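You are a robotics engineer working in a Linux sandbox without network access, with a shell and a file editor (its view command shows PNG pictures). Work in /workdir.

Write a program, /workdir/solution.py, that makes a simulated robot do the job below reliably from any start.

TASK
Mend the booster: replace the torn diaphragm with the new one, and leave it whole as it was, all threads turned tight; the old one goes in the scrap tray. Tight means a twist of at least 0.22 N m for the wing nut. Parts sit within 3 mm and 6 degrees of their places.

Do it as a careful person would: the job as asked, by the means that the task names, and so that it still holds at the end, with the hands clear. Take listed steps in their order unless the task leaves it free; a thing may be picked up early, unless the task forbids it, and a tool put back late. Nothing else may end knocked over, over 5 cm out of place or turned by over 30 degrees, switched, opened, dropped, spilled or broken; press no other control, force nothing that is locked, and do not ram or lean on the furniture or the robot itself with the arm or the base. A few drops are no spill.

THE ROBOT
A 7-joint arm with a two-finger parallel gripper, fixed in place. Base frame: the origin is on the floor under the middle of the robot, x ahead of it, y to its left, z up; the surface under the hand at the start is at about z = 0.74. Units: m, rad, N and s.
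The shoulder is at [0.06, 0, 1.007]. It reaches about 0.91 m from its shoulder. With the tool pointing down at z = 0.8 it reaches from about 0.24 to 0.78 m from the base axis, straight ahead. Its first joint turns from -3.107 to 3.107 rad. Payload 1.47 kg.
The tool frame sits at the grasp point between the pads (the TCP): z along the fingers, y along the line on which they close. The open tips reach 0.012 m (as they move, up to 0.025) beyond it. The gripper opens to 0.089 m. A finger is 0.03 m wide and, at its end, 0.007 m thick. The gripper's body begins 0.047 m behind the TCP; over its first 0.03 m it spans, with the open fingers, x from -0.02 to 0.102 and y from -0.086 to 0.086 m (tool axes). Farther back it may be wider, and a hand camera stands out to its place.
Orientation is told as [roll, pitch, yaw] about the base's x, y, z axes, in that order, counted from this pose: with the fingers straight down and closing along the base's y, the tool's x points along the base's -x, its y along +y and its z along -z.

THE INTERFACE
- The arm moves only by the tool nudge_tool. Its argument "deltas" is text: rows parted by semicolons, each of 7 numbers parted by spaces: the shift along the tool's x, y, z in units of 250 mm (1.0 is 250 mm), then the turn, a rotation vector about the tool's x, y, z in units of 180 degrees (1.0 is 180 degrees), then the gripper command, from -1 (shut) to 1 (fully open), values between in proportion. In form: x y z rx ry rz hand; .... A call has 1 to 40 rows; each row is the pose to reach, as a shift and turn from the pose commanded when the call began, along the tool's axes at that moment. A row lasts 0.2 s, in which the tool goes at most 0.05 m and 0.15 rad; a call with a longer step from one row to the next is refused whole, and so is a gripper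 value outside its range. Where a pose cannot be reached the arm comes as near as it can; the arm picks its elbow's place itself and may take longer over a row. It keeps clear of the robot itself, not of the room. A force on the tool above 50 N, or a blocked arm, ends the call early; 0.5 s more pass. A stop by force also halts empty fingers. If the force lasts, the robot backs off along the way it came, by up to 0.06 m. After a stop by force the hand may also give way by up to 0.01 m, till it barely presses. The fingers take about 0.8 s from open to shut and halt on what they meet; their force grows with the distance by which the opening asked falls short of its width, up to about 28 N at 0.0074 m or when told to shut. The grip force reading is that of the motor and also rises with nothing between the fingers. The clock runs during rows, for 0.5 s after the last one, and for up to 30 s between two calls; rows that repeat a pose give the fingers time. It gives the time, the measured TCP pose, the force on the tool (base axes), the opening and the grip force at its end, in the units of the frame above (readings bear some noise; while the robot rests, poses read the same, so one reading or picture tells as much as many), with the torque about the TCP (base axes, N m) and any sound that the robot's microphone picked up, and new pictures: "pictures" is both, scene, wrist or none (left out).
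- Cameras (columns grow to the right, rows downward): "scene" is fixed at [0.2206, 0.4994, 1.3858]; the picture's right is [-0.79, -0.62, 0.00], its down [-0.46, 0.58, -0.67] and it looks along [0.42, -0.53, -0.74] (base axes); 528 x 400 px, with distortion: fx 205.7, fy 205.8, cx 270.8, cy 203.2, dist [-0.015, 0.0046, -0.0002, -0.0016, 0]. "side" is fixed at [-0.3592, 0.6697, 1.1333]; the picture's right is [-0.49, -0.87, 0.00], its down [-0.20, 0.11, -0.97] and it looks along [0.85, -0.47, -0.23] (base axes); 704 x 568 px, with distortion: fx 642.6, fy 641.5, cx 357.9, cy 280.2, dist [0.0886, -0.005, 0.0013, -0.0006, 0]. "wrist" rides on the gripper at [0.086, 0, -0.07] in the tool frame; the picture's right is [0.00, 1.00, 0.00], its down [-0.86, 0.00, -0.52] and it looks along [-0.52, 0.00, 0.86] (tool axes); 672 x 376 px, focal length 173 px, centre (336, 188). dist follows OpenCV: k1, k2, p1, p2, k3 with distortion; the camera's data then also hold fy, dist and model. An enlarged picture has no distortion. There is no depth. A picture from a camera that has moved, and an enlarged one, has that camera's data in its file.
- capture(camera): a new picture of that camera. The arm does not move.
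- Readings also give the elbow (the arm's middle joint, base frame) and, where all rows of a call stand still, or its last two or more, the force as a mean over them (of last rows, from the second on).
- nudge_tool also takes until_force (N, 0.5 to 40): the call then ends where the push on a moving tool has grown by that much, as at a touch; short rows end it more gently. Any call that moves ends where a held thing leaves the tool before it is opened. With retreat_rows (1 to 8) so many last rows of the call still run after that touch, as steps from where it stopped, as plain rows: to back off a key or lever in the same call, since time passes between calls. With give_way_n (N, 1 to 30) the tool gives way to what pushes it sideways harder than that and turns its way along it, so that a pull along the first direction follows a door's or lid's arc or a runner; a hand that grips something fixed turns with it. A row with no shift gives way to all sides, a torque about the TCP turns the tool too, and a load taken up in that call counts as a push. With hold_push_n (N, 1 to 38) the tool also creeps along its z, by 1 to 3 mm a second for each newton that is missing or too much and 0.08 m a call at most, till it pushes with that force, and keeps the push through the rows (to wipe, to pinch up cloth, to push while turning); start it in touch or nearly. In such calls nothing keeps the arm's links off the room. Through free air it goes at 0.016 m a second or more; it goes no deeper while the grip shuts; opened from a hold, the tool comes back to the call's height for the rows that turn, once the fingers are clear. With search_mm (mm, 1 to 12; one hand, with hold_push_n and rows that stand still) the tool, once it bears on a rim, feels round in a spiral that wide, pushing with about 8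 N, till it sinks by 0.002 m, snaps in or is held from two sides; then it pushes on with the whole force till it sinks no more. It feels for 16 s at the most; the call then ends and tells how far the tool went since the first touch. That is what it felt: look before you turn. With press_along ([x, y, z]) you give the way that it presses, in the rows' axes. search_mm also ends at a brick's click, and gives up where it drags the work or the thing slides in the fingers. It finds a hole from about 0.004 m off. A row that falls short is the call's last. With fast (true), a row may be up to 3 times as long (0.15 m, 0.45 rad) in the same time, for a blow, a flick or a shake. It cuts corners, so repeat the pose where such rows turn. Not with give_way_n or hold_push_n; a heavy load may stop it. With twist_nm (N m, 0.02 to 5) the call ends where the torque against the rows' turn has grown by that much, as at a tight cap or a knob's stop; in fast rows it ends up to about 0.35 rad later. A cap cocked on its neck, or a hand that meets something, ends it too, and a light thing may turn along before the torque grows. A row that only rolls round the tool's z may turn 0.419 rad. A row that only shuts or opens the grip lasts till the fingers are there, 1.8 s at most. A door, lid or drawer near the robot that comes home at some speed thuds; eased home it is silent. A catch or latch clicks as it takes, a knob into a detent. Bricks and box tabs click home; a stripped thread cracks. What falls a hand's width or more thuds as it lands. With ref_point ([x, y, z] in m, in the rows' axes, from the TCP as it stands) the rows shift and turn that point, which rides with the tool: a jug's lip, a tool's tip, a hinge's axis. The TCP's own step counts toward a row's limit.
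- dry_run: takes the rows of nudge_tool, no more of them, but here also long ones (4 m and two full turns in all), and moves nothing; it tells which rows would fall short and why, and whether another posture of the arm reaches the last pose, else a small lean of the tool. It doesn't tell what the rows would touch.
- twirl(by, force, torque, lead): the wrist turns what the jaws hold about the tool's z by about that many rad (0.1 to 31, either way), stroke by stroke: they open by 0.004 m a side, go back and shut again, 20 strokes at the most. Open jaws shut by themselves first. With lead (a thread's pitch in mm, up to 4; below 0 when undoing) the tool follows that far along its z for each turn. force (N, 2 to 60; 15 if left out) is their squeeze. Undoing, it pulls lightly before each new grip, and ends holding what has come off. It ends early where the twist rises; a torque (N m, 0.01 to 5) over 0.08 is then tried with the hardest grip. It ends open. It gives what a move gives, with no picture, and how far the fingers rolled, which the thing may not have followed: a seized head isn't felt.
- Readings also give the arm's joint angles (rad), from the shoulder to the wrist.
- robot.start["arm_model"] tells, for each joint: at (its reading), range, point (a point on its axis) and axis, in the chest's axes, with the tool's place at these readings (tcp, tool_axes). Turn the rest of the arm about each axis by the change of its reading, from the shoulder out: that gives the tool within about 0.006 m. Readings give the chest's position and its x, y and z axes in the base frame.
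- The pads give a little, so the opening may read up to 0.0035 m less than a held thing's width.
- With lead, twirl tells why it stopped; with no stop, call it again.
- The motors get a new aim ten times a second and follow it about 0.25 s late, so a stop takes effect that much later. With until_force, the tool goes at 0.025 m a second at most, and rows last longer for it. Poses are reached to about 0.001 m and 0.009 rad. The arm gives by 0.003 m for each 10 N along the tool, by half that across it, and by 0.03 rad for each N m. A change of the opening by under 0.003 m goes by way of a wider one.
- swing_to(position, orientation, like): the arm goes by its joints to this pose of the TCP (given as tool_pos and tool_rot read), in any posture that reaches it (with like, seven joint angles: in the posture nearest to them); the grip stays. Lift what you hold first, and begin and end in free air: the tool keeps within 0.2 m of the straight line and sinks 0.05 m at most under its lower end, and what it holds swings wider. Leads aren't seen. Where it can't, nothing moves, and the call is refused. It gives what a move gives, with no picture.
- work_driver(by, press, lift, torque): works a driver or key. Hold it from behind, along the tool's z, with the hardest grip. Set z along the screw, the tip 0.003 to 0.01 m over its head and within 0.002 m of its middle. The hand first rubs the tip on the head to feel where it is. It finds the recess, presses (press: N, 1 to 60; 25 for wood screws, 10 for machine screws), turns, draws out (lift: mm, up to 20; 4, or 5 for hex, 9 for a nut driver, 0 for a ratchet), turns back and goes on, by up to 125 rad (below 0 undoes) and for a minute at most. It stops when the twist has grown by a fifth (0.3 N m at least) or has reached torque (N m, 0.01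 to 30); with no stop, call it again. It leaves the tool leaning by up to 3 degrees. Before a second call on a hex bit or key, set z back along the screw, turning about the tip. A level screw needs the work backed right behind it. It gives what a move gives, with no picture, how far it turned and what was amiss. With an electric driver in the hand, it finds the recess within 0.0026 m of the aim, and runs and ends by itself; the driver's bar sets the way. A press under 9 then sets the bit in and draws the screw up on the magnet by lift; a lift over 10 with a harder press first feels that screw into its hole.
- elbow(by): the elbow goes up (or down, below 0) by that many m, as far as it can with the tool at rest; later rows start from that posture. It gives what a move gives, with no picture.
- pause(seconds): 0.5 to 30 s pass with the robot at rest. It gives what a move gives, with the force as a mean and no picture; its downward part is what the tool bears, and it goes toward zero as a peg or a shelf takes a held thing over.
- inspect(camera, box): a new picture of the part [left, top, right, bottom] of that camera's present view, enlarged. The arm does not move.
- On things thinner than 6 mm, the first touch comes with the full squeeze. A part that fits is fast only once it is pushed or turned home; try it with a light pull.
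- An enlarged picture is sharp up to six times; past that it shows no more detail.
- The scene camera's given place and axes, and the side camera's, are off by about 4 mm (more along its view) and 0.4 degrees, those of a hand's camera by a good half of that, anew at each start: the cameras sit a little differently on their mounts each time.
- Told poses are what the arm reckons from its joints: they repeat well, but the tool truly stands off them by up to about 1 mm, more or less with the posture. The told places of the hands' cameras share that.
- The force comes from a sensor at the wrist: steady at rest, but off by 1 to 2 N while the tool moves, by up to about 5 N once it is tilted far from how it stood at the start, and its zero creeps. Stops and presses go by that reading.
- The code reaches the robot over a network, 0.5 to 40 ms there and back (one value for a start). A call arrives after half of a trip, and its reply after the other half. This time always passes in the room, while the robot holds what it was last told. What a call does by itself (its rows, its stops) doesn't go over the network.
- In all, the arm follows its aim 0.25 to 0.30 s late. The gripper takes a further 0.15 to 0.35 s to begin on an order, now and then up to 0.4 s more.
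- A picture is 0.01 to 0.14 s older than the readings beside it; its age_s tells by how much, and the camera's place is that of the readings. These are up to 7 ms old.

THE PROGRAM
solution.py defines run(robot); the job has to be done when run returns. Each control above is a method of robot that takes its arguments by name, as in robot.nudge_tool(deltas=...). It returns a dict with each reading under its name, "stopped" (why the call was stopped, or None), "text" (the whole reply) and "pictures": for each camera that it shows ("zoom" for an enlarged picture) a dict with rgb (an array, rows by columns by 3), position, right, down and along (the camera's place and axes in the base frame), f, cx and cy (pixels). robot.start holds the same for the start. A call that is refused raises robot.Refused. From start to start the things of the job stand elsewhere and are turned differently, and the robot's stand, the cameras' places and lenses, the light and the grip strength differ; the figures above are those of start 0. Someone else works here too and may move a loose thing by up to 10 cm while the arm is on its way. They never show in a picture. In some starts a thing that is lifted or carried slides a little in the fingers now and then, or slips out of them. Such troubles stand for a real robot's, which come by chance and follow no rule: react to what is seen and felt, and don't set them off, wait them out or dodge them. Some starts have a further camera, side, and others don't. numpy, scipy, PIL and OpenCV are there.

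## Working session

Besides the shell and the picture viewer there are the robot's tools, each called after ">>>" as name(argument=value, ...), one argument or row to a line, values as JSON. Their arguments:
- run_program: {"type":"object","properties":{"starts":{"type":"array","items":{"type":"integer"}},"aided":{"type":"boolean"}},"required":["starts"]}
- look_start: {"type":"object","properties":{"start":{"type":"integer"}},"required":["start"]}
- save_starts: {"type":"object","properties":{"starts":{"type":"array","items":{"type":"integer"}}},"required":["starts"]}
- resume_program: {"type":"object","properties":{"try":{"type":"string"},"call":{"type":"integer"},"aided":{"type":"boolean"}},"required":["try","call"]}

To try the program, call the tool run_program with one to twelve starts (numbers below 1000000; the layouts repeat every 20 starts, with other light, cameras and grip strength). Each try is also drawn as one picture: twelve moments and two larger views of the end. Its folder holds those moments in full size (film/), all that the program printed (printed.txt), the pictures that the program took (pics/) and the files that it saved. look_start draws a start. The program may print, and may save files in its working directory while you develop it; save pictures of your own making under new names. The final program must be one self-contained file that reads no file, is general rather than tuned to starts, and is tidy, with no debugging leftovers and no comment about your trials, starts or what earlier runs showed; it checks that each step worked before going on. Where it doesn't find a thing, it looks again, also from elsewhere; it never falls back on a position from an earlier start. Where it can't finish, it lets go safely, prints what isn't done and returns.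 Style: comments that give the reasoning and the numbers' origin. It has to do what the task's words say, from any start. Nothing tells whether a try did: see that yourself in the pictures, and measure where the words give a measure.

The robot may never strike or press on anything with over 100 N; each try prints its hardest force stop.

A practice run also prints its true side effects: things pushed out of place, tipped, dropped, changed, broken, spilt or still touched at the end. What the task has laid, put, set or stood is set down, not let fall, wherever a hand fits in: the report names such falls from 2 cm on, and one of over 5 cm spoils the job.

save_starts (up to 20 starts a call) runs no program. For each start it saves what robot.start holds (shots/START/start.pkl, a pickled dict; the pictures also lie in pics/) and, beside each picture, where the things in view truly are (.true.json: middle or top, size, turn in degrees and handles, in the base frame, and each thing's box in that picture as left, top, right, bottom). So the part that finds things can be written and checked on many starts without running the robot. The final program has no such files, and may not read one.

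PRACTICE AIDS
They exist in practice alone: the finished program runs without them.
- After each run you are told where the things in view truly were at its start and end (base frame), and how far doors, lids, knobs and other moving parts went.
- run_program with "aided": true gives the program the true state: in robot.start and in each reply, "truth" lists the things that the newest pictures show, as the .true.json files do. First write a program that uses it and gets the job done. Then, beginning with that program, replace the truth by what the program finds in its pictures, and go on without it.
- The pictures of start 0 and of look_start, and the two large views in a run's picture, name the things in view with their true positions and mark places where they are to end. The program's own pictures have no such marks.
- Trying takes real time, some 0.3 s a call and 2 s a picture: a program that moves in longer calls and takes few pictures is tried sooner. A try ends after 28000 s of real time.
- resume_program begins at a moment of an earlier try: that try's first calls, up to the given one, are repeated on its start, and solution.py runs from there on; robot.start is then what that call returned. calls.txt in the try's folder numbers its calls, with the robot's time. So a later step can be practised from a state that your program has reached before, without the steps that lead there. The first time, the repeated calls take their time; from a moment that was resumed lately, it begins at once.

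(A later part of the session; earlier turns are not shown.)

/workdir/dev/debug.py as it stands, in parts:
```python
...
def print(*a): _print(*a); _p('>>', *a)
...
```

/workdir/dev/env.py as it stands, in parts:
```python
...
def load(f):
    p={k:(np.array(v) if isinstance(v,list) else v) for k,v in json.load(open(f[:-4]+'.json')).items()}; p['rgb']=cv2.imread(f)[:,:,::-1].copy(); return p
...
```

```bash
cd /workdir; cat src/f_job.py
```

```text
# --------------------------------------------------------------------------------------
# The job.
# --------------------------------------------------------------------------------------

PITCH = 1.0 * MM         # of the studs' thread
THREAD_TOP = 152.1       # a nut slides down the stud's plain tip to this height (mm), and takes the thread there
NUT_ROOM = 46 * MM       # the opening at which the fingers turn past the wings, which span 36 mm
TIGHT = 0.33             # N m: the task's 0.22, 0.03 that even a running nut takes, and twice the readings' scatter


class Job(Scene):

    # ---- taking things ----

    def best_grasp(self, thing):
        """The grasp with the most room and the least turning: the hand's pose in the thing's axes,
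        the opening to come down with, and whether the thing can be put in place from that grasp."""
        arm, options = self.arm, []
        easy = self.handy_yaws(thing.pose[:3, 3])[0]
        plain = [(turn, 0, True) for turn in range(0, 180, 15 if thing in (self.old, self.new) else 180)]
        for (turn, shift, proper), flip in itertools.product(plain + [(*g, False) for g in thing.askew], (0, 180)):
            grasp = thing.grasp((turn + flip) * DEG, shift * MM)
            hand = level(thing.pose) @ grasp
            if arm.reaches(hand):
                cost = abs(wrap(yaw_of(hand) - easy)) + 10 * (not proper)
                if thing is self.new:    # between the studs the palm has most room when it stands across their line
                    cost += 3 * abs(wrap(turn * DEG, 60 * DEG))
                options += [(cost + extra, grasp, thing.width + spare * MM, proper) for spare, extra in ((20, 0), (9, 1))]
        most, best = -MM, None
        for _, grasp, opening, proper in sorted(options, key=lambda option: option[0]):
            if most > (MM if thing.on_pump() or not proper else 6 * MM):
                break
            room = self.clearance(level(thing.pose) @ grasp, opening, thing)
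            if room > most + MM:
                most, best = room, (grasp, opening, proper)
        if best is None:
            raise Trouble("the hand has no room to take the %s" % thing.name)
        return best

    def shut_on(self, thing):
        self.arm.set_grip(0)
        if abs(self.arm.opening - thing.width) > 3 * MM:
            raise Trouble("the fingers missed the %s" % thing.name)

    def pick_up(self, thing):
        """Find the thing, grip it, and lift it clear; True if it can be put in place from that grip."""
        arm = self.arm
        self.find(thing)
        grasp, opening, proper = self.best_grasp(thing)
        self.travel(self.aloft(level(thing.pose) @ grasp), opening)
        # A last look, from close by: it is the most exact, and someone may have moved the thing meanwhile.
        for _ in range(2):
            seen = thing.pose
            arm.settle(raised(level(seen) @ grasp, thing.shape.corners[:, 2].max() - thing.tips + 8 * MM))
            if not self.measure(thing, seen, [4 * MM, 4 * MM, 0, 0, 0, 6 * DEG]):
                raise Trouble("the %s is no longer where it was" % thing.name)
            if gap(seen, thing.pose) < 1.5 * MM:
                break
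        if not arm.glide((level(thing.pose) @ grasp)[2, 3]):
            raise Trouble("the fingers met something beside the %s" % thing.name)
        self.shut_on(thing)
        if thing in self.nuts and thing.on_pump():
            self.unscrew(thing)
        self.held, arm.load = thing, arm.opening
        # The jaws have centred the thing between them.
        self.in_hand = inv(arm.pose) @ thing.pose
        self.in_hand[1, 3] = 0
        if not arm.glide(self.free_height(thing), force=12):
            raise Trouble("the %s is caught" % thing.name)
        return proper

    def take(self, thing):
        """Get a proper grip on the thing; out of a tight corner it is first moved to a freer place."""
        for _ in range(4):
            if self.pick_up(thing):
                return
            self.park(thing)
        raise Trouble("the hand gets no proper grip on the %s" % thing.name)

    def free_height(self, thing):
        """How high the hand must go for the held thing to be off the studs, or just off the bench."""
        if gap(thing.pose, self.body.pose) < 0.05:
            return self.level_of(STUD_TOP + 8) + self.hang(self.arm.aim)
        return self.arm.aim[2, 3] + 10 * MM

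    def check_hold(self):
        """Measure how the held thing lies in the hand. It can slide along the pads and swivel between them."""
        thing, arm = self.held, self.arm
        view = self.close_view(thing.shape, arm.pose @ self.in_hand, 10 * MM)
        near = [(shape, T) for shape, T in self.blockers(thing) if gap(T, arm.pose) < 0.1]
        # The search runs in the hand's axes, about the middle of the pads' hold.
        pads = pose(z=4 * MM - tip_reach(thing.width))
        in_pads = inv(pads) @ self.in_hand
        shape = thing.shape.seen_from(in_pads)
        # A nut turns till its wings meet the pads; what is held by a round side turns freely.
        spin = (1 if thing is self.bar else 22 if thing in self.nuts else 18) * DEG
        T, support = view.locate(shape, arm.pose @ pads, [13 * MM, 0.8 * MM, 10 * MM, 0, 25 * DEG, spin], near, tries=8)
        if support < 0.3:
            raise Trouble("the %s lies oddly in the fingers" % thing.name)
        self.in_hand = inv(arm.pose) @ T @ in_pads

    # ---- putting things ----

    def release(self, spare=9 * MM):
        """Open a little, so as to push nothing aside, and go straight up."""
        thing, arm = self.held, self.arm
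        thing.pose = arm.pose @ self.in_hand
        self.held = None
        arm.set_grip(thing.width + spare)
        arm.move(self.aloft(arm.aim))

    def set_down(self, target):
        """Lower the held thing onto a surface, and let go once that is felt."""
        arm = self.arm
        self.check_hold()
        hand = target @ inv(self.in_hand)
        self.travel(raised(hand, 25 * MM + max(0, self.level_of(12) - target[2, 3])))
        touched = arm.touch_down(hand[2, 3], beyond=12 * MM)
        if not touched or arm.pose[2, 3] > hand[2, 3] + 8 * MM:
            arm.move(self.aloft(arm.aim))
            return False
        self.release()
        return True

    def free_places(self, thing):
        """Bare places on the bench for the held thing: roomy ones first, and of those the nearest to the pump."""
        arm = self.arm
        spots = grid(span(0.32, 0.02), self.bench.ahead * np.arange(-0.04, 0.145, 0.02), [0])
        for room, spot in itertools.product((1, 0.5, 0.2), apply(self.body.pose, sorted(spots, key=np.linalg.norm))):
            for yaw in self.handy_yaws(spot):
                target = pose(*spot, yaw + self.yaw_in_hand())
                hand = target @ inv(self.in_hand)
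                again = pose(*spot, yaw) @ thing.grasp()
                if (self.bench.depth_in(self.bench.bare, apply(target, thing.shape.points)).min() > 15 * MM * room
                        and all(map(arm.reaches, (hand, self.aloft(hand), again)))
                        and all(distance(thing.shape, target, t.shape, t.pose) > 30 * MM * room for t in self.standing())
                        and all(self.clearance(T, thing.width + 20 * MM) > 12 * MM * room for T in (hand, again))):
                    yield target
                    break

    def yaw_in_hand(self):
        """Of the turns of the held thing that its plain grip allows, the one nearest to its present turn."""
        yaw = yaw_of(level(self.in_hand))
        return yaw if self.held in (self.old, self.new) else yaw - wrap(yaw, np.pi)

    def park(self, thing):
        """Set the held thing down on the bench."""
        tried = []
        for target in self.free_places(thing):
            if len(tried) == 3:
                break
            if all(gap(target, other) > 0.08 for other in tried):
                tried.append(target)
                self.travel(self.aloft(target @ inv(self.in_hand)))
                if self.set_down(target):
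                    thing.pose = target
                    return
        raise Trouble("there is no free place for the %s" % thing.name)

    def take_off(self, thing):
        if thing not in self.nuts:
            self.bench.note(self.wide_view(), self.blockers())
        self.take(thing)
        self.park(thing)
        self.find(thing)

    def in_tray(self):
        inside = apply(inv(self.tray.pose), self.old.pose[:3, 3])
        return (np.abs(inside) < np.array([42, 27, 8]) * MM).all()

    def scrap(self, thing):
        """Lay the torn diaphragm in the tray, near its middle, the jaws closing the way that has most room."""
        arm = self.arm
        self.take(thing)
        self.find(self.tray)
        options = []
        for x, y, turn in grid((0, -15 * MM, 15 * MM), (0, -12 * MM, 12 * MM), np.arange(8) * np.pi / 4):
            target = self.tray.pose @ pose(x, y, TRAY_FLOOR, turn + yaw_of(level(self.in_hand)))
            hand = target @ inv(self.in_hand)
            if arm.reaches(hand) and arm.reaches(self.aloft(hand)):
                options.append((np.hypot(x, y) + 0.01 * abs(arm.wrist_at(hand) - arm.wrist), target, hand))
        for _, target, hand in sorted(options, key=lambda option: option[0]):
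            if self.clearance(hand, thing.width + 9 * MM) > 3 * MM:
                self.travel(self.aloft(hand))
                if self.set_down(target):
                    thing.pose = target
                    self.find(thing)
                    if self.measure(self.tray, self.tray.pose, [8 * MM, 8 * MM, 0, 0, 0, 8 * DEG]) and self.in_tray():
                        return
                break
        raise Trouble("the torn diaphragm did not get into the tray")

    def seat_pose(self, thing):
        """The thing's place, turned, if its symmetry allows, as suits the hand that holds it."""
        arm = self.arm
        if thing in self.nuts:
            # Screwing starts with the wrist a quarter turn before its middle.
            return pose(*thing.seat[:3, 3], arm.bearing(thing.seat) - np.pi / 2 + yaw_of(level(self.in_hand)))
        turns = np.arange(3) * thing.period if thing is self.new else [0]
        options = [thing.seat @ pose(yaw=turn) for turn in turns]
        return min(options, key=lambda T: abs(wrap(yaw_of(level(T @ inv(self.in_hand))) - yaw_of(thing.seat), np.pi))
                   + 5 * (not arm.reaches(T @ inv(self.in_hand))))

    def insert(self, thing, entry_mm, seat_mm):
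        """Lower the held thing past the height where it must find its way in, down to where it comes to rest."""
        arm = self.arm

        def hand_for(height_mm):
            return at_height(self.seat_pose(thing), self.level_of(height_mm)) @ inv(self.in_hand)

        def hover(height_mm):
            """Aim, and aim again as long as a look shows that the thing has shifted in the fingers."""
            for _ in range(4):
                before = self.in_hand
                arm.settle(hand_for(height_mm))
                self.check_hold()
                if np.abs(apply(self.in_hand - before, thing.shape.corners))[:, :2].max() < 0.8 * MM:
                    break

        self.travel(self.aloft(hand_for(STUD_TOP + 8)))
        for attempt in range(4):
            self.check_hold()
            if self.clearance(hand_for(seat_mm), thing.width + 9 * MM) < -MM:
                break
            if entry_mm < STUD_TOP - 20:
                arm.settle(hand_for(STUD_TOP + 8))
                if not arm.glide(hand_for(entry_mm + 8)[2, 3]):
                    break
            hover(entry_mm + 8)
            rest, entry = hand_for(seat_mm)[2, 3], hand_for(entry_mm)[2, 3]
            touched = arm.touch_down(entry, beyond=5 * MM)
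            if not touched and seat_mm < entry_mm - 15:
                # With one hole on its stud and the other beside it the part tips, and soon it would jam.
                self.check_hold()
                if tilt_of(arm.pose @ self.in_hand) > 4 * DEG:
                    arm.glide(hand_for(STUD_TOP + 8)[2, 3], force=15)
                    continue
            touched = touched or arm.touch_down(rest)
            if touched and arm.pose[2, 3] > rest + 2.5 * MM:
                touched = arm.touch_down(arm.pose[2, 3] - 2 * MM, beyond=5 * MM) or arm.touch_down(rest)
            # A first miss may be due to a late slide, which a new look tells better than groping does.
            if touched and arm.pose[2, 3] > rest + 2.5 * MM and attempt:
                touched = arm.feel_in()
            if touched and arm.pose[2, 3] < rest + 2.5 * MM:
                return
            arm.glide(hand_for(STUD_TOP + 8)[2, 3], force=15)
        raise Trouble("the %s did not go in" % thing.name)

    def put_on(self, thing):
        """Put the new diaphragm into its recess, or a part onto the studs."""
        self.take(thing)
        seat_mm = (thing.seat[2, 3] - self.level_of()) / MM
        self.insert(thing, seat_mm + 6.5 if thing is self.new else STUD_TOP, seat_mm)
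        self.release()
        self.go_over(thing, thing.seat)
        if not (self.measure(thing, thing.pose, [3 * MM, 3 * MM, 3 * MM, 2 * DEG, 2 * DEG, 5 * DEG]) and thing.seated()):
            raise Trouble("the %s does not sit right" % thing.name)

    # ---- the wing nuts ----

    def over_stud(self, nut, yaw):
        """The hand's pose for gripping a nut on its stud."""
        return pose(*nut.seat[:2, 3], nut.pose[2, 3], yaw) @ nut.grasp()

    def regrip(self, nut, way):
        """Let go, turn back past the wings to make room for a stroke that way (1: undoing), and grip the hub again."""
        arm = self.arm
        start = self.over_stud(nut, yaw_of(level(arm.aim)))
        rows = [(arm.aim, NUT_ROOM), (start, NUT_ROOM)]
        if way * arm.wrist_at(arm.aim) < -0.8:
            rows += arm.rolls(start, -way * np.pi, 0, NUT_ROOM)
        arm.load = None
        if not arm.send(rows + [rows[-1], (rows[-1][0], 0)]) or abs(arm.opening - nut.width) > 3 * MM:
            raise Trouble("the fingers missed the %s" % nut.name)

    def turn_nut(self, nut, angle, rest=0, **options):
        """Turn the gripped nut (above 0: undoing) and follow its thread."""
        arm, before = self.arm, self.arm.aim
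        rise = max(angle / (2 * np.pi) * PITCH, min(nut.seat[2, 3] - nut.pose[2, 3], 0))
        rows = arm.rolls(before, angle, rise, 0)
        arm.send(rows + rows[-1:] * rest, **options)
        turned = angle / 2 + wrap(yaw_of(inv(before) @ arm.aim) - angle / 2)
        nut.pose = raised(nut.pose @ pose(yaw=turned), rise * turned / angle)

    def stroke(self, nut, way, most=np.pi, **options):
        """Turn the nut that way till the wrist stands a quarter turn from its middle."""
        room = np.pi / 2 + way * self.arm.wrist_at(self.arm.aim)
        self.turn_nut(nut, way * np.clip(room, 0.01, most), **options)

    def holds_to_thread(self):
        """Pull lightly. The arm gives by 1 mm for 2 N, so a nut on its thread stays, and a free one comes along."""
        arm = self.arm
        start, z, force = arm.aim, arm.pose[2, 3], arm.force[2]
        arm.follow([raised(start, 4 * MM)], rest=2)
        holds = arm.pose[2, 3] < z + 2 * MM and arm.force[2] < force - 2.5
        arm.follow([start])
        return holds

    def unscrew(self, nut):
        """Undo the gripped nut in half turns till it comes free."""
        for _ in range(24):
            self.stroke(nut, 1)
            nut.pose = at_height(nut.pose, min(nut.pose[2, 3], self.level_of(THREAD_TOP)))
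            start = self.arm.aim
            if nut.pose[2, 3] > self.level_of(THREAD_TOP - 0.6) and not self.holds_to_thread():
                if self.arm.glide(start[2, 3] + 6 * MM):
                    nut.pose = pose(*nut.pose[:2, 3], nut.pose[2, 3] + 6 * MM, yaw_of(start))
                    return
                self.arm.follow([start])
            self.regrip(nut, 1)
        raise Trouble("the %s does not come off" % nut.name)

    def screw_on(self, nut):
        """Set the nut on its stud and run it down to the bar by counted turns.

        The bar rests on the head's boss alone, so a nut that went on till it met resistance would tip it."""
        arm = self.arm
        self.take(nut)
        self.insert(nut, STUD_TOP, THREAD_TOP)
        # The first half turn is made about the stud, leaning on it, however the nut lies in the fingers.
        axis, start = pose(*nut.seat[:2, 3]), raised(arm.aim, -1.5 * MM)
        arm.follow([axis @ pose(yaw=-k * np.pi / 23, z=-k * PITCH / 46) @ inv(axis) @ start for k in range(24)])
        nut.pose = pose(*nut.seat[:2, 3], self.level_of(THREAD_TOP) - PITCH / 2, yaw_of(level(arm.pose @ self.in_hand)))
        self.held, threaded = None, False
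        for strokes in range(20):
            self.regrip(nut, -1)
            self.stroke(nut, -1, twist_nm=TIGHT)
            threaded = threaded or self.holds_to_thread()
            if not threaded and strokes == 2:
                raise Trouble("the %s did not take the thread" % nut.name)
            if not threaded:
                nut.pose = at_height(nut.pose, self.level_of(THREAD_TOP))
            if nut.pose[2, 3] < nut.seat[2, 3] + PITCH / 2:
                arm.set_grip(NUT_ROOM)
                arm.move(self.aloft(arm.aim))
                return
        raise Trouble("the %s binds before it is down" % nut.name)

    def tighten(self, nut):
        """Turn the nut in small steps till it bears the twist with the hand at rest."""
        arm = self.arm
        self.go_over(nut, nut.pose)
        if not self.measure(nut, nut.pose, [1.6 * MM, 1.6 * MM, 1.6 * MM, 0, 0, 45 * DEG]):
            raise Trouble("the %s is not on its stud" % nut.name)
        hands = [self.over_stud(nut, yaw_of(nut.pose) + turn) for turn in (0, np.pi)]
        hand = min(hands, key=lambda T: abs(arm.wrist_at(T) + 0.6))
        self.travel(self.aloft(hand), NUT_ROOM)
        arm.settle(raised(hand, 26 * MM))
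        if not arm.glide(hand[2, 3]):
            raise Trouble("the fingers met something beside the %s" % nut.name)
        zero = self.mean_twist()
        self.shut_on(nut)
        # The hub slips between the pads by 0.3 rad before the wings bear on them.
        self.turn_nut(nut, -0.2)
        for _ in range(150):
            # The twist grows by about 0.5 N m a radian, and by 4 against a nut that is tight already.
            self.turn_nut(nut, -0.08 if arm.twist - zero < TIGHT - 0.1 else -0.04, rest=2)
            if arm.twist - zero > TIGHT - 0.05 and self.mean_twist() - zero > TIGHT:
                arm.set_grip(NUT_ROOM)
                arm.move(self.aloft(arm.aim))
                return
            if arm.wrist_at(arm.aim) > arm.WRIST_ROOM - 0.2:
                self.regrip(nut, -1)
        raise Trouble("the %s does not get tight" % nut.name)

    def mean_twist(self):
        """The mean of four readings; single ones scatter by 0.07 N m while the wings bear on the pads."""
        return np.mean([self.arm.twist] + [self.robot.pause(seconds=0.5)["wrist_torque"][2] for _ in range(3)])

    # ---- the whole ----

    def let_go(self):
        """After trouble: set down what is held, open the fingers and come clear."""
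        arm = self.arm
        if self.held and arm.load:
            arm.glide(self.aloft(arm.aim)[2, 3], force=15)
            self.park(self.held)
        elif self.held:
            # The search for a fallen thing starts straight below the fingers.
            thing, self.held = self.held, None
            thing.pose = at_height(level(arm.pose @ self.in_hand), self.level_of())
            if thing.on_pump():
                thing.pose = at_height(thing.seat, self.level_of(THREAD_TOP)) if thing in self.nuts else thing.seat
        arm.set_grip(min(max(arm.opening + 9 * MM, 30 * MM), OPEN))
        if self.body.pose is not None:
            arm.move(self.aloft(arm.aim))

    def stand_clear(self):
        place = self.body.pose[:3, 3] + [0, 0, 0.3]
        place[:2] += 0.25 * (self.arm.shoulder - place)[:2]
        self.travel(pose(*place, self.handy_yaws(place)[0]))

    def steps(self):
        first, second = self.nuts
        return ([("look round", self.survey)]
                + [("take off the " + t.name, functools.partial(self.take_off, t))
                   for t in (first, second, self.bar, self.head, self.plate)]
                + [("put the torn diaphragm in the tray", functools.partial(self.scrap, self.old))]
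                + [("put on the " + t.name, functools.partial(self.put_on, t))
                   for t in (self.new, self.plate, self.head, self.bar)]
                + [("screw on the " + t.name, functools.partial(self.screw_on, t)) for t in self.nuts]
                + [("tighten the " + t.name, functools.partial(self.tighten, t)) for t in (first, second, first)]
                + [("stand clear", self.stand_clear)])


def run(robot):
    job = Job(robot)
    todo, failures = job.steps(), 0
    while todo and failures < 5:
        name, action = todo[0]
        job.wary = failures > 0
        try:
            if failures:
                job.let_go()
            action()
            todo, failures = todo[1:], 0
        except (Trouble, robot.Refused) as why:
            print("Could not %s: %s" % (name, why))
            failures += 1
    if todo:
        with contextlib.suppress(Trouble, robot.Refused):
            job.let_go()
        print("Not done: " + "; ".join(name for name, _ in todo))
    else:
        print("The booster is mended.")
```

```bash
cd /workdir; cat dev/debug.py dev/resume.py dev/build.sh dev/ed.py dev/lg.py dev/env.py dev/ov.py dev/tr.py; ls runs; ls runs/015_start5 | head -30; ls /tmp/ed.py
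```

```text
# ======== development logging ========
import pickle, time, sys
np.set_printoptions(suppress=True, precision=2, linewidth=200)
_S = {'t': 0, 'n': 0, 'calls': 0, 'job': None, 'truth': None, 'depth': 0}
_print = print
_F = open('log.txt', 'w')
def _p(*a): _print('%6.1f c%-3d' % (_S['t'], _S['calls']) + '  ' * _S['depth'], *a, file=_F, flush=True)
def print(*a): _print(*a); _p('>>', *a)
def _rel(T):
    j = _S['job']
    if j is not None and j.body.pose is not None: T = inv(j.body.pose) @ T
    return '(%.1f %.1f %.1f y%.1f t%.1f)' % (*T[:3, 3] * 1e3, yaw_of(level(T)) / DEG, tilt_of(T) / DEG)
_names = {id(v): k for k, v in list(globals().items()) if isinstance(v, Shape)}
_seen_from = Shape.seen_from
def _sf(self, T):
    m = _seen_from(self, T); m.base = (self, T); return m
Shape.seen_from = _sf
def _base(shape, T):
    if hasattr(shape, 'base'): return _names[id(shape.base[0])], T @ shape.base[1]
    return _names[id(shape)], T
_vinit = View.__init__
def _vi(self, picture, hand, opening, mount, white):
    _vinit(self, picture, hand, opening, mount, white); _S['n'] += 1; self.n = _S['n']
    cv2.imwrite('view%03d.jpg' % self.n, picture['rgb'][:, :, ::-1], [cv2.IMWRITE_JPEG_QUALITY, 97])
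    _log.append(('view', self.n, dict(f=picture['f'], cx=picture['cx'], cy=picture['cy']), hand, opening, mount, white, _S['truth']))
View.__init__ = _vi
_log = []
_locate = View.locate
def _lo(self, shape, T, slack, blockers=(), **k):
    R, q = _locate(self, shape, T, slack, blockers, **k); name, U = _base(shape, R)
    _log.append(('locate', self.n, name, _base(shape, T)[1], U, q, slack, [(_names[id(s)], B) for s, B in blockers], self.camera))
    if self.f > 200 or q > 0.5: _p('  locate v%d %s %s q%.2f moved %s' % (self.n, name, _rel(U), q, unstep(inv(T) @ R) * ([1e3] * 3 + [1 / DEG] * 3)))
    return R, q
View.locate = _lo
def _wrap(cls, name, after=None):
    f = getattr(cls, name)
    def g(self, *a, **k):
        tag = ' '.join(x.name if isinstance(x, Thing) else _rel(x) if getattr(x, 'shape', 0) == (4, 4) else '%.4f' % x if isinstance(x, float) else '' for x in a)
        if after is None: _p(name, tag)
        _S['depth'] += 1
        try: r = f(self, *a, **k)
        finally: _S['depth'] -= 1
        if after: _p(name, tag, '->', r if isinstance(r, (bool, np.bool_, float)) else '', after(self, r))
        return r
    setattr(cls, name, g)
def _st(a, r): return '%s F%s Tz%.2f w%.1f j7 %.2f' % (_rel(a.pose), a.force.round(1), a.twist, a.opening * 1e3, a.wrist)
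for _n in 'take_off pick_up park scrap put_on screw_on tighten unscrew find let_go insert stand_clear survey set_down'.split(): _wrap(Job, _n)
for _n in 'touch_down glide feel_in settle'.split(): _wrap(Arm, _n, _st)
for _n in 'shut_on holds_to_thread turn_nut'.split(): _wrap(Job, _n, lambda j, r: _st(j.arm, r))
_wrap(Job, 'mean_twist', lambda j, r: '')
_wrap(Job, 'check_hold', lambda j, r: str(unstep(j.in_hand) * ([1e3] * 3 + [1 / DEG] * 3)) + _tr(j.held))
_wrap(Job, 'calibrate', lambda j, r: 'pump %s mount %s' % (unstep(j.body.pose) * ([1e3] * 3 + [1 / DEG] * 3), unstep(inv(_S['mount0']) @ j.mount) * 1e3))
_wrap(Job, 'best_grasp', lambda j, r: str(unstep(r[0]) * ([1e3] * 3 + [1 / DEG] * 3)) + ' w%.0f %s' % (r[1] * 1e3, r[2]))
def _tr(thing):
    if not _S['truth']: return ''
    nm = {'new diaphragm': 'diaphragm'}.get(thing.name, 'wing nut' if 'nut' in thing.name else thing.name)
    return ' truth ' + ' '.join('%s y%s t%s' % (t.get('centre'), t['yaw'], t.get('tilt')) for t in _S['truth'] if t['name'] == nm)
class _Robot:
    def __init__(s, r): s.r = r; s.start = _S['start']; s.Refused = r.Refused
    def __getattr__(s, name):
        def call(**k):
            _S['calls'] += 1; rep = getattr(s.r, name)(**k); _S['t'] = rep.get('time', _S['t'])
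            if rep.get('truth'): _S['truth'] = rep['truth']
            extra = [l for l in rep['text'].split('\n') if l.split(':')[0] not in ('time', 'tool_pos', 'tool_rot', 'force', 'mean force', 'wrist_torque', 'opening', 'finger_force', 'joint angles', 'elbow', 'chest position', 'chest axes', "joints allow a turn about the tool's z of")]
            extra = [l for l in extra if "row's line" not in l and name == 'nudge_tool']
            if extra: _p('  !!', extra)
            return rep
        return call
_jinit = Scene.__init__
def _ji(self, robot):
    _jinit(self, robot); _S['job'] = self; _S['mount0'] = self.mount
Scene.__init__ = _ji
def _state(j):
    return dict(calls=_S['calls'], n=_S['n'], start={k: v for k, v in _S['start'].items() if k not in ('pictures', 'truth')},
        picture={k: v for k, v in j.picture.items() if k != 'rgb'},
        job={k: getattr(j, k) for k in ('mount', 'white')}, arm={k: v for k, v in j.arm.__dict__.items() if k != 'robot'},
        things=[{k: v for k, v in t.__dict__.items() if k not in ('shape', 'look')} for t in j.things],
        bench=None if j.bench is None else {k: getattr(j.bench, k).astype('f2' if k in ('looks', 'oddness') else bool) for k in ('bare', 'taken', 'looks', 'oddness')})
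_steps = Job.steps
def _st2(self):
    def wrapped(i, f):
        def g():
            if i not in _S.setdefault('dumped', set()) and not self.held:
                _S['dumped'].add(i); pickle.dump(_state(self), open('state%02d.pkl' % i, 'wb')); _p('== step', i)
            return f()
        return g
    return [(n, wrapped(i, f)) for i, (n, f) in enumerate(_steps(self))][_S.get('first', 0):]
Job.steps = _st2
_run = run
def run(robot):
    t0 = time.process_time(); _S.setdefault('start', robot.start)
    try: _run(_Robot(robot))
    finally:
        j = _S['job']; pickle.dump(_log, open('log.pkl', 'wb')); print('cpu %.0f' % (time.process_time() - t0))
        if j.bench: cv2.imwrite('bench.png', j.bench.as_image(j.bench.bare)[::-1] * 255 + j.bench.as_image(j.bench.taken)[::-1] * 100)
# resume.py RUN STEP [extra.py...] : build a solution.py that goes on from that step
import sys,pickle,base64,glob,subprocess
run=sorted(glob.glob('/workdir/runs/%s*'%sys.argv[1]),key=len)[0]; i=int(sys.argv[2])
raw=open('%s/state%02d.pkl'%(run,i),'rb').read(); st=pickle.loads(raw)
open('/tmp/resume_part.py','w').write('''
import base64
_R = pickle.loads(base64.b64decode(%r))
_S.update(first=%d, calls=_R['calls'], n=_R['n'], start=dict(_R['start'], pictures={'wrist': dict(_R['picture'], rgb=np.full((376, 672, 3), 100, 'u1'))}))
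_ji2 = Job.__init__
def _ji3(self, robot):
    _ji2(self, robot); self.__dict__.update(_R['job']); self.arm.__dict__.update(_R['arm'])
    for t, d in zip(self.things, _R['things']):
        t.__dict__.update({k: v for k, v in d.items() if k not in ('width', 'tips', 'period')})
    if _R['bench']:
        self.bench = Bench(self.body.pose, self.arm.shoulder); self.bench.__dict__.update({k: v.astype(getattr(self.bench, k).dtype) for k, v in _R['bench'].items()})
Job.__init__ = _ji3
'''%(base64.b64encode(raw),i))
subprocess.run(['/workdir/dev/build.sh','/tmp/resume_part.py']+sys.argv[3:]); print('resume',run.split('/')[-1],'call',st['calls'])
#!/bin/bash
# build.sh [final]
cd /workdir
python3 - "$@" <<'PY'
import glob,sys
s='\n\n\n'.join(open(f).read().strip('\n') for f in sorted(glob.glob('src/*.py')))+'\n'
if 'final' not in sys.argv: s+=open('dev/debug.py').read()
for a in sys.argv[1:]:
    if a.endswith('.py'): s+=open(a).read()
open('solution.py','w').write(s); compile(s,'solution.py','exec'); print(len(s.split('\n')),'lines')
PY
import re
def sub(f,a,b):
    s=open(f).read(); assert s.count(a)==1,(f,a,s.count(a)); open(f,'w').write(s.replace(a,b))
def between(f,a,b,new):
    s=open(f).read(); assert s.count(a)==1,(f,a,s.count(a)); i=s.index(a); j=s.index(b,i+len(a)); open(f,'w').write(s[:i]+new+s[j:])
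A,B,C,D,E,F=['/workdir/src/'+n for n in ('a_geometry.py','b_models.py','c_vision.py','d_arm.py','e_bench.py','f_job.py')]
exec(open('/workdir/dev/env.py').read())
class Log:
    def __init__(s,run):
        s.dir=sorted(glob.glob('/workdir/runs/%s*'%run),key=len)[0]; s.L=pickle.load(open(s.dir+'/log.pkl','rb'))
        s.v={e[1]:e for e in s.L if e[0]=='view'}
    def view(s,n):
        e=s.v[n]; pic=dict(e[2],rgb=cv2.imread(s.dir+'/view%03d.jpg'%n)[:,:,::-1].copy())
        v=View(pic,e[3],e[4],e[5],e[6]); v.truth=e[7]; v.opening=e[4]
        for l in s.loc(n): v.camera=l[8]
        return v
    def loc(s,n): return [e for e in s.L if e[0]=='locate' and e[1]==n]
    def blockers(s,e): return [(globals()[n],T) for n,T in e[7]]
U6=np.array([1e3]*3+[1/DEG]*3)
import sys,json,glob,os,pickle,time
for _f in sorted(glob.glob('/workdir/src/*.py')): exec(compile(open(_f).read(),_f,'exec'))
np.set_printoptions(suppress=True,precision=4,linewidth=200)
def load(f):
    p={k:(np.array(v) if isinstance(v,list) else v) for k,v in json.load(open(f[:-4]+'.json')).items()}; p['rgb']=cv2.imread(f)[:,:,::-1].copy(); return p
def draw(view,items,scale=1.0,gain=None,text=None):
    im=view.smooth[:,:,::-1]; gain=gain or min(3,200/np.percentile(im,95)); im=cv2.resize(np.clip(im*gain,0,255).astype('u1'),None,fx=scale,fy=scale,interpolation=cv2.INTER_CUBIC)
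    for it in items:
        shape,T=it[:2]; sh=view.outline(shape,T,it[2] if len(it)>2 else ())
        for p in view.project(apply(T,shape.points[sh])):
            q=(p+0.5)*scale-0.5; cv2.circle(im,(int(q[0]*16),int(q[1]*16)),12,(0,255,0),-1,cv2.LINE_AA,4)
    if text: cv2.putText(im,text,(4,16),0,0.55,(0,255,255),1,cv2.LINE_AA)
    return im
def sheet(ims,cols,out='/workdir/v/a.png',w=None):
    if w: ims=[cv2.resize(i,(w,int(i.shape[0]*w/i.shape[1])),interpolation=cv2.INTER_AREA) for i in ims]
    H=max(i.shape[0] for i in ims); W=max(i.shape[1] for i in ims)
    ims=[cv2.copyMakeBorder(i,0,H-i.shape[0],0,W-i.shape[1],0) for i in ims]
    while len(ims)%cols: ims.append(np.zeros_like(ims[0]))
    cv2.imwrite(out,np.vstack([np.hstack(ims[i:i+cols]) for i in range(0,len(ims),cols)]))
CAM0=FLIP@np.array([[0, -0.8561, -0.5168, 0.0857], [1, 0, 0, 0], [0, -0.5168, 0.8561, -0.0705], [0, 0, 0, 1]])
def campose(p):
    T=np.eye(4); T[:3,:3]=Rotation.from_matrix(np.c_[p['right'],p['down'],p['along']]).as_matrix(); T[:3,3]=p['position']; return T
def oldview(f,M=np.eye(4),opening=0.0888,off=(0.0002,0.001,0)):
    p=load(f); T=campose(p); T[:3,3]-=off
    return View(p,T@inv(CAM0),opening,CAM0@M,np.array([1.05,1,0.97]))
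def shot(s):
    st=pickle.load(open('/workdir/shots/%d/start.pkl'%s,'rb')); th={}
    for f in glob.glob('/workdir/shots/%d/pics/*.true.json'%s):
        for t in json.load(open(f))['things']: th[t['name']]=t
    return st,th
def tpose(t,dz=0):
    c=t.get('centre') or t['top']; return pose(c[0],c[1],0.74,t['yaw']*DEG)
# ov.py cols width RUN:N ... : overlays of what locate found
exec(open('/workdir/dev/lg.py').read())
ims=[]
for a in sys.argv[3:]:
    run,n=a.split(':'); raw=n.endswith('r'); n=int(n.rstrip('r')); g=Log(run); v=g.view(n); ls=sorted(g.loc(n),key=lambda e:-e[5])[:1]
    ims.append(draw(v,[] if raw else [(globals()[e[2]],e[4],g.blockers(e)) for e in ls],scale=1.5,text=a+' '+' '.join('%s %.2f'%(e[2],e[5]) for e in ls)))
sheet(ims,int(sys.argv[1]),w=int(sys.argv[2]))
# tr.py RUN : changes of the true poses between pictures
exec(open('/workdir/dev/lg.py').read())
g=Log(sys.argv[1]); last={}
for n,e in g.v.items():
    seen={}
    for t in e[7] or []:
        k=t['name']; seen[k]=seen.get(k,0)+1; k+=str(seen[k]) if 'nut' in k else ''
        if 'centre' not in t: continue
        s=(t['centre'],t['yaw'],t.get('tilt'))
        if k in last and (np.abs(np.array(last[k][0])-s[0]).max()>0.0015 or abs(wrap(last[k][1]-s[1],360))>2 or abs((last[k][2] or 0)-(s[2] or 0))>1): print('v%d'%n,k,s)
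        last[k]=s
002_start0
003_start0
004_start0
005_start0
006_start0
007_start0
008_start0
009_start0
010_start0
011_start0
012_start0
013_start1
013_start10
013_start13
013_start3
014_start11
014_start12
014_start13
014_start14
014_start15
014_start2
014_start4
014_start5
014_start6
014_start7
014_start8
014_start9
015_start13
015_start16
015_start17
015_start18
015_start19
015_start2
015_start20
015_start21
015_start22
015_start23
015_start5
015_start9
bench.png
calls.txt
film
film.png
log.pkl
log.txt
pics
printed.txt
solution.py
state00.pkl
state01.pkl
state02.pkl
state03.pkl
state04.pkl
state05.pkl
state06.pkl
state07.pkl
view001.jpg
view002.jpg
view003.jpg
view004.jpg
view005.jpg
view006.jpg
view007.jpg
view008.jpg
view009.jpg
view010.jpg
view011.jpg
view012.jpg
view013.jpg
/tmp/ed.py
```

```bash
cd /workdir; cp -r src /workdir/dev/src_v1; cat runs/015_start5/printed.txt | tail -20; tail -60 runs/015_start5/log.txt | cut -c1-220
```

```text
Could not put on the new diaphragm: the part slipped out of the fingers
Could not put on the new diaphragm: the hand has no room to take the new diaphragm
Could not put on the new diaphragm: the hand has no room to take the new diaphragm
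Could not put on the new diaphragm: the hand has no room to take the new diaphragm
Could not put on the new diaphragm: the hand has no room to take the new diaphragm
Not done: put on the new diaphragm; put on the valve plate; put on the pump head; put on the clamp bar; screw on the first wing nut; screw on the second wing nut; tighten the first wing nut; tighten the second wing nut; tighten the first wing nut; stand clear
cpu 97
 417.7 c198     touch_down 0.7731 -> True (237.5 11.0 35.4 y-138.6 t1.9) F[-0.2 -0.3  1.3] Tz0.01 w52.1 j7 -0.08
 420.3 c200   find torn diaphragm
 423.5 c202       locate v36 OLD_DIAPHRAGM (237.3 11.3 4.0 y45.3 t0.0) q0.60 moved [ 0.02 -0.18  0.    0.    0.    0.13]
 423.5 c203     locate v37 TRAY_OUTLINE (238.1 11.5 0.0 y-0.3 t0.0) q0.60 moved [ 0.9   0.14  0.    0.    0.   -0.18]
 423.5 c203 == step 7
 423.5 c203 put_on new diaphragm
 423.5 c203   pick_up new diaphragm
 423.5 c203     find new diaphragm
 427.2 c205         locate v38 NEW_DIAPHRAGM (-24.4 -134.1 0.0 y2.9 t0.0) q0.77 moved [0.16 0.39 0.   0.   0.   0.29]
 427.2 c205     best_grasp new diaphragm ->  [  0.     0.    31.27   0.     0.   180.  ] w72 True
 431.5 c208     settle (-24.4 -134.1 48.3 y-177.1 t0.0) ->  (-23.9 -134.1 48.3 y-177.1 t0.3) F[ 0.2 -0.3  0.4] Tz0.00 w72.0 j7 1.58
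 431.5 c209       locate v39 NEW_DIAPHRAGM (-25.0 -134.1 0.0 y2.6 t0.0) q0.62 moved [-0.6  -0.02  0.    0.    0.   -0.33]
 433.0 c210     glide 0.7710 -> True (-23.5 -134.5 31.4 y-177.0 t0.2) F[0.  0.1 0.8] Tz0.01 w72.0 j7 1.37
 434.7 c211     shut_on new diaphragm ->  (-23.4 -134.3 31.6 y-177.1 t0.2) F[ 0.1 -0.3  0.8] Tz0.01 w52.1 j7 1.38
 435.7 c212     glide 0.7810 -> True (-23.9 -134.6 41.4 y-177.1 t0.2) F[ 0.  -0.2  0.1] Tz0.00 w52.1 j7 1.53
 435.7 c212   insert new diaphragm 78.5000 72.0000
 440.1 c214       !! ['heard: thud', 'stopped in row 12: the held thing left the tool; the commanded pose is now the measured one']
 440.1 c214 >> Could not put on the new diaphragm: the part slipped out of the fingers
 440.1 c214 let_go 
 442.7 c216 put_on new diaphragm
 442.7 c216   pick_up new diaphragm
 442.7 c216     find new diaphragm
 445.8 c219         locate v40 NEW_DIAPHRAGM (-1.8 -9.1 0.0 y-3.0 t0.0) q0.26 moved [ 4.1  10.55  0.    0.    0.   -3.6 ]
 445.8 c219         locate v40 NEW_DIAPHRAGM (6.8 -2.7 -1.9 y35.6 t10.5) q0.55 moved [ 12.74  16.86  -1.91   1.19 -10.62  34.91]
 453.8 c221         locate v41 NEW_DIAPHRAGM (6.7 -0.3 79.2 y-16.9 t0.3) q0.36 moved [  6.66  -0.33  -0.81  -0.23   0.17 -16.86]
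 453.8 c222         locate v42 NEW_DIAPHRAGM (5.6 3.0 86.2 y-19.7 t32.7) q0.43 moved [  5.55   3.03 -13.8   13.23  30.11 -19.21]
 453.8 c223         locate v43 NEW_DIAPHRAGM (12.9 1.9 113.3 y80.2 t22.1) q0.26 moved [12.86  1.87 -6.66  6.61 23.1  79.18]
 473.7 c225         locate v44 NEW_DIAPHRAGM (14.2 3.1 135.4 y43.3 t13.0) q0.22 moved [14.18  3.12 -4.63 11.07  7.42 43.1 ]
 481.1 c227         locate v45 NEW_DIAPHRAGM (-9.2 -0.3 171.4 y43.7 t25.4) q0.12 moved [ -9.22  -0.3   11.41 -20.68  15.84  43.01]
 498.0 c233         locate v48 NEW_DIAPHRAGM (-123.4 -136.4 0.0 y44.8 t0.0) q0.18 moved [ -7.43  -1.78   0.     0.     0.   -11.73]
 498.0 c233         locate v48 NEW_DIAPHRAGM (-120.7 -129.4 0.3 y56.0 t1.6) q0.12 moved [-0.17 -0.17  0.32 -1.57  0.14 -0.52]
 521.0 c241         locate v51 NEW_DIAPHRAGM (-124.0 -136.9 0.0 y34.2 t0.0) q0.17 moved [-8.21  4.36  0.    0.    0.    5.17]
 521.0 c241         locate v51 NEW_DIAPHRAGM (-132.5 -131.9 -0.8 y42.6 t23.3) q0.36 moved [-13.26  12.88  -0.78  -6.45 -22.43  13.31]
 530.2 c243         locate v52 NEW_DIAPHRAGM (83.0 -131.8 0.0 y85.8 t0.0) q0.62 moved [-3.08  2.75  0.    0.    0.   -4.2 ]
 537.0 c246         locate v53 NEW_DIAPHRAGM (85.0 -131.0 0.0 y90.2 t0.0) q0.18 moved [ 0.94 -1.85  0.    0.    0.    4.37]
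 537.0 c246         locate v53 NEW_DIAPHRAGM (83.0 -131.5 -5.7 y81.9 t1.7) q0.33 moved [ 0.31  0.09 -5.67  1.61  0.4  -3.92]
 563.0 c255         locate v56 NEW_DIAPHRAGM (-145.0 -138.4 0.0 y69.3 t0.0) q0.27 moved [  1.86 -10.73   0.     0.     0.   -18.56]
 563.0 c255         locate v56 NEW_DIAPHRAGM (-141.3 -140.0 -4.3 y50.5 t5.2) q0.53 moved [  0.37 -14.53  -4.32   4.75   2.33 -37.32]
 563.0 c255 >> Could not put on the new diaphragm: the hand has no room to take the new diaphragm
 563.0 c255 let_go 
 571.2 c256 put_on new diaphragm
 571.2 c256   pick_up new diaphragm
 571.2 c256     find new diaphragm
 577.2 c259         locate v57 NEW_DIAPHRAGM (6.6 -2.4 -1.9 y38.4 t10.5) q0.65 moved [ 0.09  0.34  0.   -0.    0.    2.8 ]
 577.2 c259 >> Could not put on the new diaphragm: the hand has no room to take the new diaphragm
 577.2 c259 let_go 
 579.4 c260 put_on new diaphragm
 579.4 c260   pick_up new diaphragm
 579.4 c260     find new diaphragm
 580.4 c262         locate v58 NEW_DIAPHRAGM (6.3 -2.6 -2.0 y32.0 t10.5) q0.70 moved [-0.36  0.04 -0.    0.    0.   -6.35]
 580.4 c262 >> Could not put on the new diaphragm: the hand has no room to take the new diaphragm
 580.4 c262 let_go 
 582.4 c263 put_on new diaphragm
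 582.4 c263   pick_up new diaphragm
 582.4 c263     find new diaphragm
 583.4 c265         locate v59 NEW_DIAPHRAGM (6.3 -2.5 -2.0 y32.8 t10.5) q0.65 moved [0.01 0.04 0.   0.   0.   0.75]
 583.4 c265 >> Could not put on the new diaphragm: the hand has no room to take the new diaphragm
 583.4 c265 let_go 
 585.4 c266 >> Not done: put on the new diaphragm; put on the valve plate; put on the pump head; put on the clamp bar; screw on the first wing nut; screw on the second wing nut; tighten the first wing nut; tighten the se
 585.4 c266 >> cpu 97
```

```bash
cd /workdir; for d in runs/01[2-5]*; do f=$d/log.txt; [ -f $f ] || f=$d/printed.txt; grep -H -B2 "held thing left" $f | cut -c1-170; done; ls runs/015_start21/; cat runs/015_start21/calls.txt | sed -n 210,225p | cut -c1-200
```

```text
runs/013_start1/printed.txt- 483.2 c232     glide 0.7738 -> True (-218.3 19.5 34.3 y0.1 t0.1) F[ 0.5  0.  -0.2] Tz-0.03 w52.1 j7 -1.08
runs/013_start1/printed.txt- 483.2 c232   insert valve plate 158.8000 90.0000
runs/013_start1/printed.txt: 486.2 c234       !! ['stopped in row 7: the held thing left the tool; the commanded pose is now the measured one']
runs/014_start2/printed.txt- 394.0 c190     glide 0.8439 -> True (1.0 0.2 102.8 y-0.0 t0.1) F[-0.4  0.2  0.2] Tz0.00 w71.6 j7 -1.31
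runs/014_start2/printed.txt- 396.2 c191     shut_on torn diaphragm ->  (1.0 0.3 102.9 y-0.1 t0.1) F[-0.4  0.1  0.1] Tz0.00 w52.0 j7 -1.31
runs/014_start2/printed.txt: 398.8 c192         !! ['stopped in row 11: the held thing left the tool; the commanded pose is now the measured one']
runs/014_start5/printed.txt- 519.5 c267   glide 0.9559 -> False (1.5 3.2 171.7 y-178.3 t2.5) F[ 1.4  1.9 -3.6] Tz0.09 w51.6 j7 0.94
runs/014_start5/printed.txt- 519.5 c267   park valve plate
runs/014_start5/printed.txt: 521.1 c268       !! ['stopped in row 3: the held thing left the tool; the commanded pose is now the measured one']
runs/015_start19/log.txt- 331.6 c148           locate v25 HEAD (-199.4 40.3 67.4 y179.9 t0.4) q0.81 moved [ 0.17  0.16 -0.16  0.   -0.33  0.02]
runs/015_start19/log.txt- 331.6 c148       check_hold  ->  [  0.61   0.16 -48.33  -0.33   0.18 179.91] truth [0.393, 0.533, 0.823] y135.0 t0
runs/015_start19/log.txt: 335.0 c150           !! ['stopped in row 4: the held thing left the tool; the commanded pose is now the measured one']
runs/015_start21/log.txt- 449.9 c218     glide 0.7822 -> True (120.7 -67.2 42.1 y166.9 t0.1) F[-0.6  0.  -1.2] Tz0.00 w51.5 j7 1.53
runs/015_start21/log.txt- 449.9 c218   insert new diaphragm 78.5000 72.0000
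runs/015_start21/log.txt: 451.8 c219       !! ['stopped in row 5: the held thing left the tool; the commanded pose is now the measured one']
runs/015_start5/log.txt- 435.7 c212     glide 0.7810 -> True (-23.9 -134.6 41.4 y-177.1 t0.2) F[ 0.  -0.2  0.1] Tz0.00 w52.1 j7 1.53
runs/015_start5/log.txt- 435.7 c212   insert new diaphragm 78.5000 72.0000
runs/015_start5/log.txt: 440.1 c214       !! ['heard: thud', 'stopped in row 12: the held thing left the tool; the commanded pose is now the measured one']
bench.png
calls.txt
film
film.png
log.pkl
log.txt
pics
printed.txt
solution.py
state00.pkl
state01.pkl
state02.pkl
state03.pkl
state04.pkl
state05.pkl
state06.pkl
state07.pkl
view001.jpg
view002.jpg
view003.jpg
view004.jpg
view005.jpg
view006.jpg
view007.jpg
view008.jpg
view009.jpg
view010.jpg
view011.jpg
view012.jpg
view013.jpg
view014.jpg
view015.jpg
view016.jpg
view017.jpg
view018.jpg
view019.jpg
view020.jpg
view021.jpg
view022.jpg
view023.jpg
view024.jpg
view025.jpg
view026.jpg
view027.jpg
view028.jpg
view029.jpg
view030.jpg
view031.jpg
view032.jpg
view033.jpg
view034.jpg
view035.jpg
view036.jpg
view037.jpg
view038.jpg
view039.jpg
view040.jpg
view041.jpg
view042.jpg
view043.jpg
view044.jpg
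view045.jpg
view046.jpg
view047.jpg
view048.jpg
view049.jpg
view050.jpg
view051.jpg
view052.jpg
view053.jpg
view054.jpg
view055.jpg
view056.jpg
view057.jpg
view058.jpg
view059.jpg
view060.jpg
view061.jpg
view062.jpg
view063.jpg
view064.jpg
view065.jpg
view066.jpg
view067.jpg
view068.jpg
view069.jpg
view070.jpg
view071.jpg
view072.jpg
view073.jpg
view074.jpg
view075.jpg
view076.jpg
view077.jpg
view078.jpg
view079.jpg
view080.jpg
view081.jpg
view082.jpg
view083.jpg
view084.jpg
view085.jpg
view086.jpg
view087.jpg
view088.jpg
view089.jpg
view090.jpg
view091.jpg
view092.jpg
view093.jpg
view094.jpg
view095.jpg
view096.jpg
view097.jpg
view098.jpg
view099.jpg
view100.jpg
view101.jpg
view102.jpg
view103.jpg
view104.jpg
view105.jpg
view106.jpg
view107.jpg
view108.jpg
view109.jpg
view110.jpg
view111.jpg
210 438.3 s inspect
211 441.7 s nudge_tool
212 443.3 s nudge_tool
213 444.2 s nudge_tool
214 445.2 s nudge_tool
215 445.2 s inspect
216 446.7 s nudge_tool
217 449.0 s nudge_tool
218 449.9 s nudge_tool
219 451.8 s nudge_tool
220 453.5 s nudge_tool
221 454.4 s nudge_tool
222 457.6 s nudge_tool
223 457.6 s inspect
224 463.9 s capture
225 469.5 s nudge_tool
```

```bash
cd /workdir; python3 - <<'E'
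import pickle,json,glob
st=pickle.load(open('shots/0/start.pkl','rb'))
print(json.dumps(st['arm_model'])[:1500])
print(st['text'][:1500])
print(open(glob.glob('shots/0/pics/*wrist.true.json')[0]).read()[:2500])
E
```

```text
{"at": [1.19206, -0.70075, -0.6901, 1.93103, -0.4304, 1.76872, -2.60351], "range": [[-3.05433, 3.05433], [-2.02458, 2.05949], [-3.05433, 3.05433], [-0.05236, 3.15905], [-3.05433, 3.05433], [-1.65806, 3.10669], [-3.05433, 3.05433]], "point": [[0.06, 0.0, 0.0], [0.06, 0.0, 0.0], [-0.0099, -0.1755, 0.224], [0.0326, -0.1591, 0.2501], [0.3257, -0.0216, 0.3862], [0.3257, -0.0216, 0.3862], [0.3908, 0.0175, 0.2891]], "axis": [[0.0, 0.0, 1.0], [-0.9291, 0.3697, 0.0], [-0.2384, -0.5991, 0.7644], [-0.5366, 0.7373, 0.4105], [0.8416, 0.5034, 0.1959], [-0.5136, 0.858, 0.0015], [-0.0015, 0.0009, -1.0]], "slides": [false, false, false, false, false, false, false], "tcp": [0.3905, 0.0176, 0.1393], "tool_axes": [[-1.0, -0.0012, 0.0015], [-0.0012, 1.0, 0.0009], [-0.0015, 0.0009, -1.0]]}
time: 0.0
tool_pos: [0.3905, 0.0176, 1.1463]
tool_rot: [0.002, 0.002, 0.002]
force: [0.0, 0.0, 0.0]
wrist_torque: [0.0, 0.0, 0.0]
opening: 0.0888
finger_force: 0.1
joint angles: [1.192, -0.702, -0.689, 1.93, -0.431, 1.768, -2.604]
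elbow: [0.033, -0.1591, 1.257]
chest position: [-0.0, 0.0001, 1.0069]
chest axes: [[1.0, 0.0002, 0.0], [-0.0002, 1.0, 0.0], [0.0, 0.0, 1.0]]
{"time_s": 0.0, "things": [{"name": "diaphragm", "centre": [0.189, 0.36, 0.749], "size": [0.052, 0.052, 0.018], "yaw": 89.0, "tilt": 0, "foot_top_z": [0.74, 0.758], "box": [496, 0, 531, 33]}, {"name": "valve plate", "centre": [0.364, 0.364, 0.837], "size": [0.089, 0.052, 0.014], "yaw": -45.0, "tilt": 0, "foot_top_z": [0.83, 0.844], "box": [483, 98, 531, 134]}, {"name": "pump head", "centre": [0.364, 0.364, 0.86], "size": [0.089, 0.092, 0.032], "yaw": -45.0, "tilt": 0, "foot_top_z": [0.844, 0.876], "box": [486, 98, 538, 136]}, {"name": "clamp bar", "centre": [0.364, 0.364, 0.881], "size": [0.094, 0.02, 0.01], "yaw": -45.0, "tilt": 0, "foot_top_z": [0.876, 0.886], "box": [496, 96, 559, 143]}, {"name": "wing nut", "centre": [0.339, 0.39, 0.897], "size": [0.036, 0.015, 0.022], "yaw": -45.0, "tilt": 0, "foot_top_z": [0.886, 0.908], "box": [546, 97, 578, 116]}, {"name": "wing nut", "centre": [0.39, 0.339, 0.897], "size": [0.036, 0.015, 0.022], "yaw": -45.0, "tilt": 0, "foot_top_z": [0.886, 0.908], "box": [502, 129, 528, 145]}, {"name": "torn diaphragm", "centre": [0.364, 0.364, 0.821], "size": [0.052, 0.052, 0.018], "yaw": -45.0, "tilt": 0, "foot_top_z": [0.812, 0.83], "box": [486, 103, 502, 125]}, {"name": "scrap", "top": [0.541, 0.202, 0.744], "size": [0.124, 0.094], "yaw": -45.0}]}
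```

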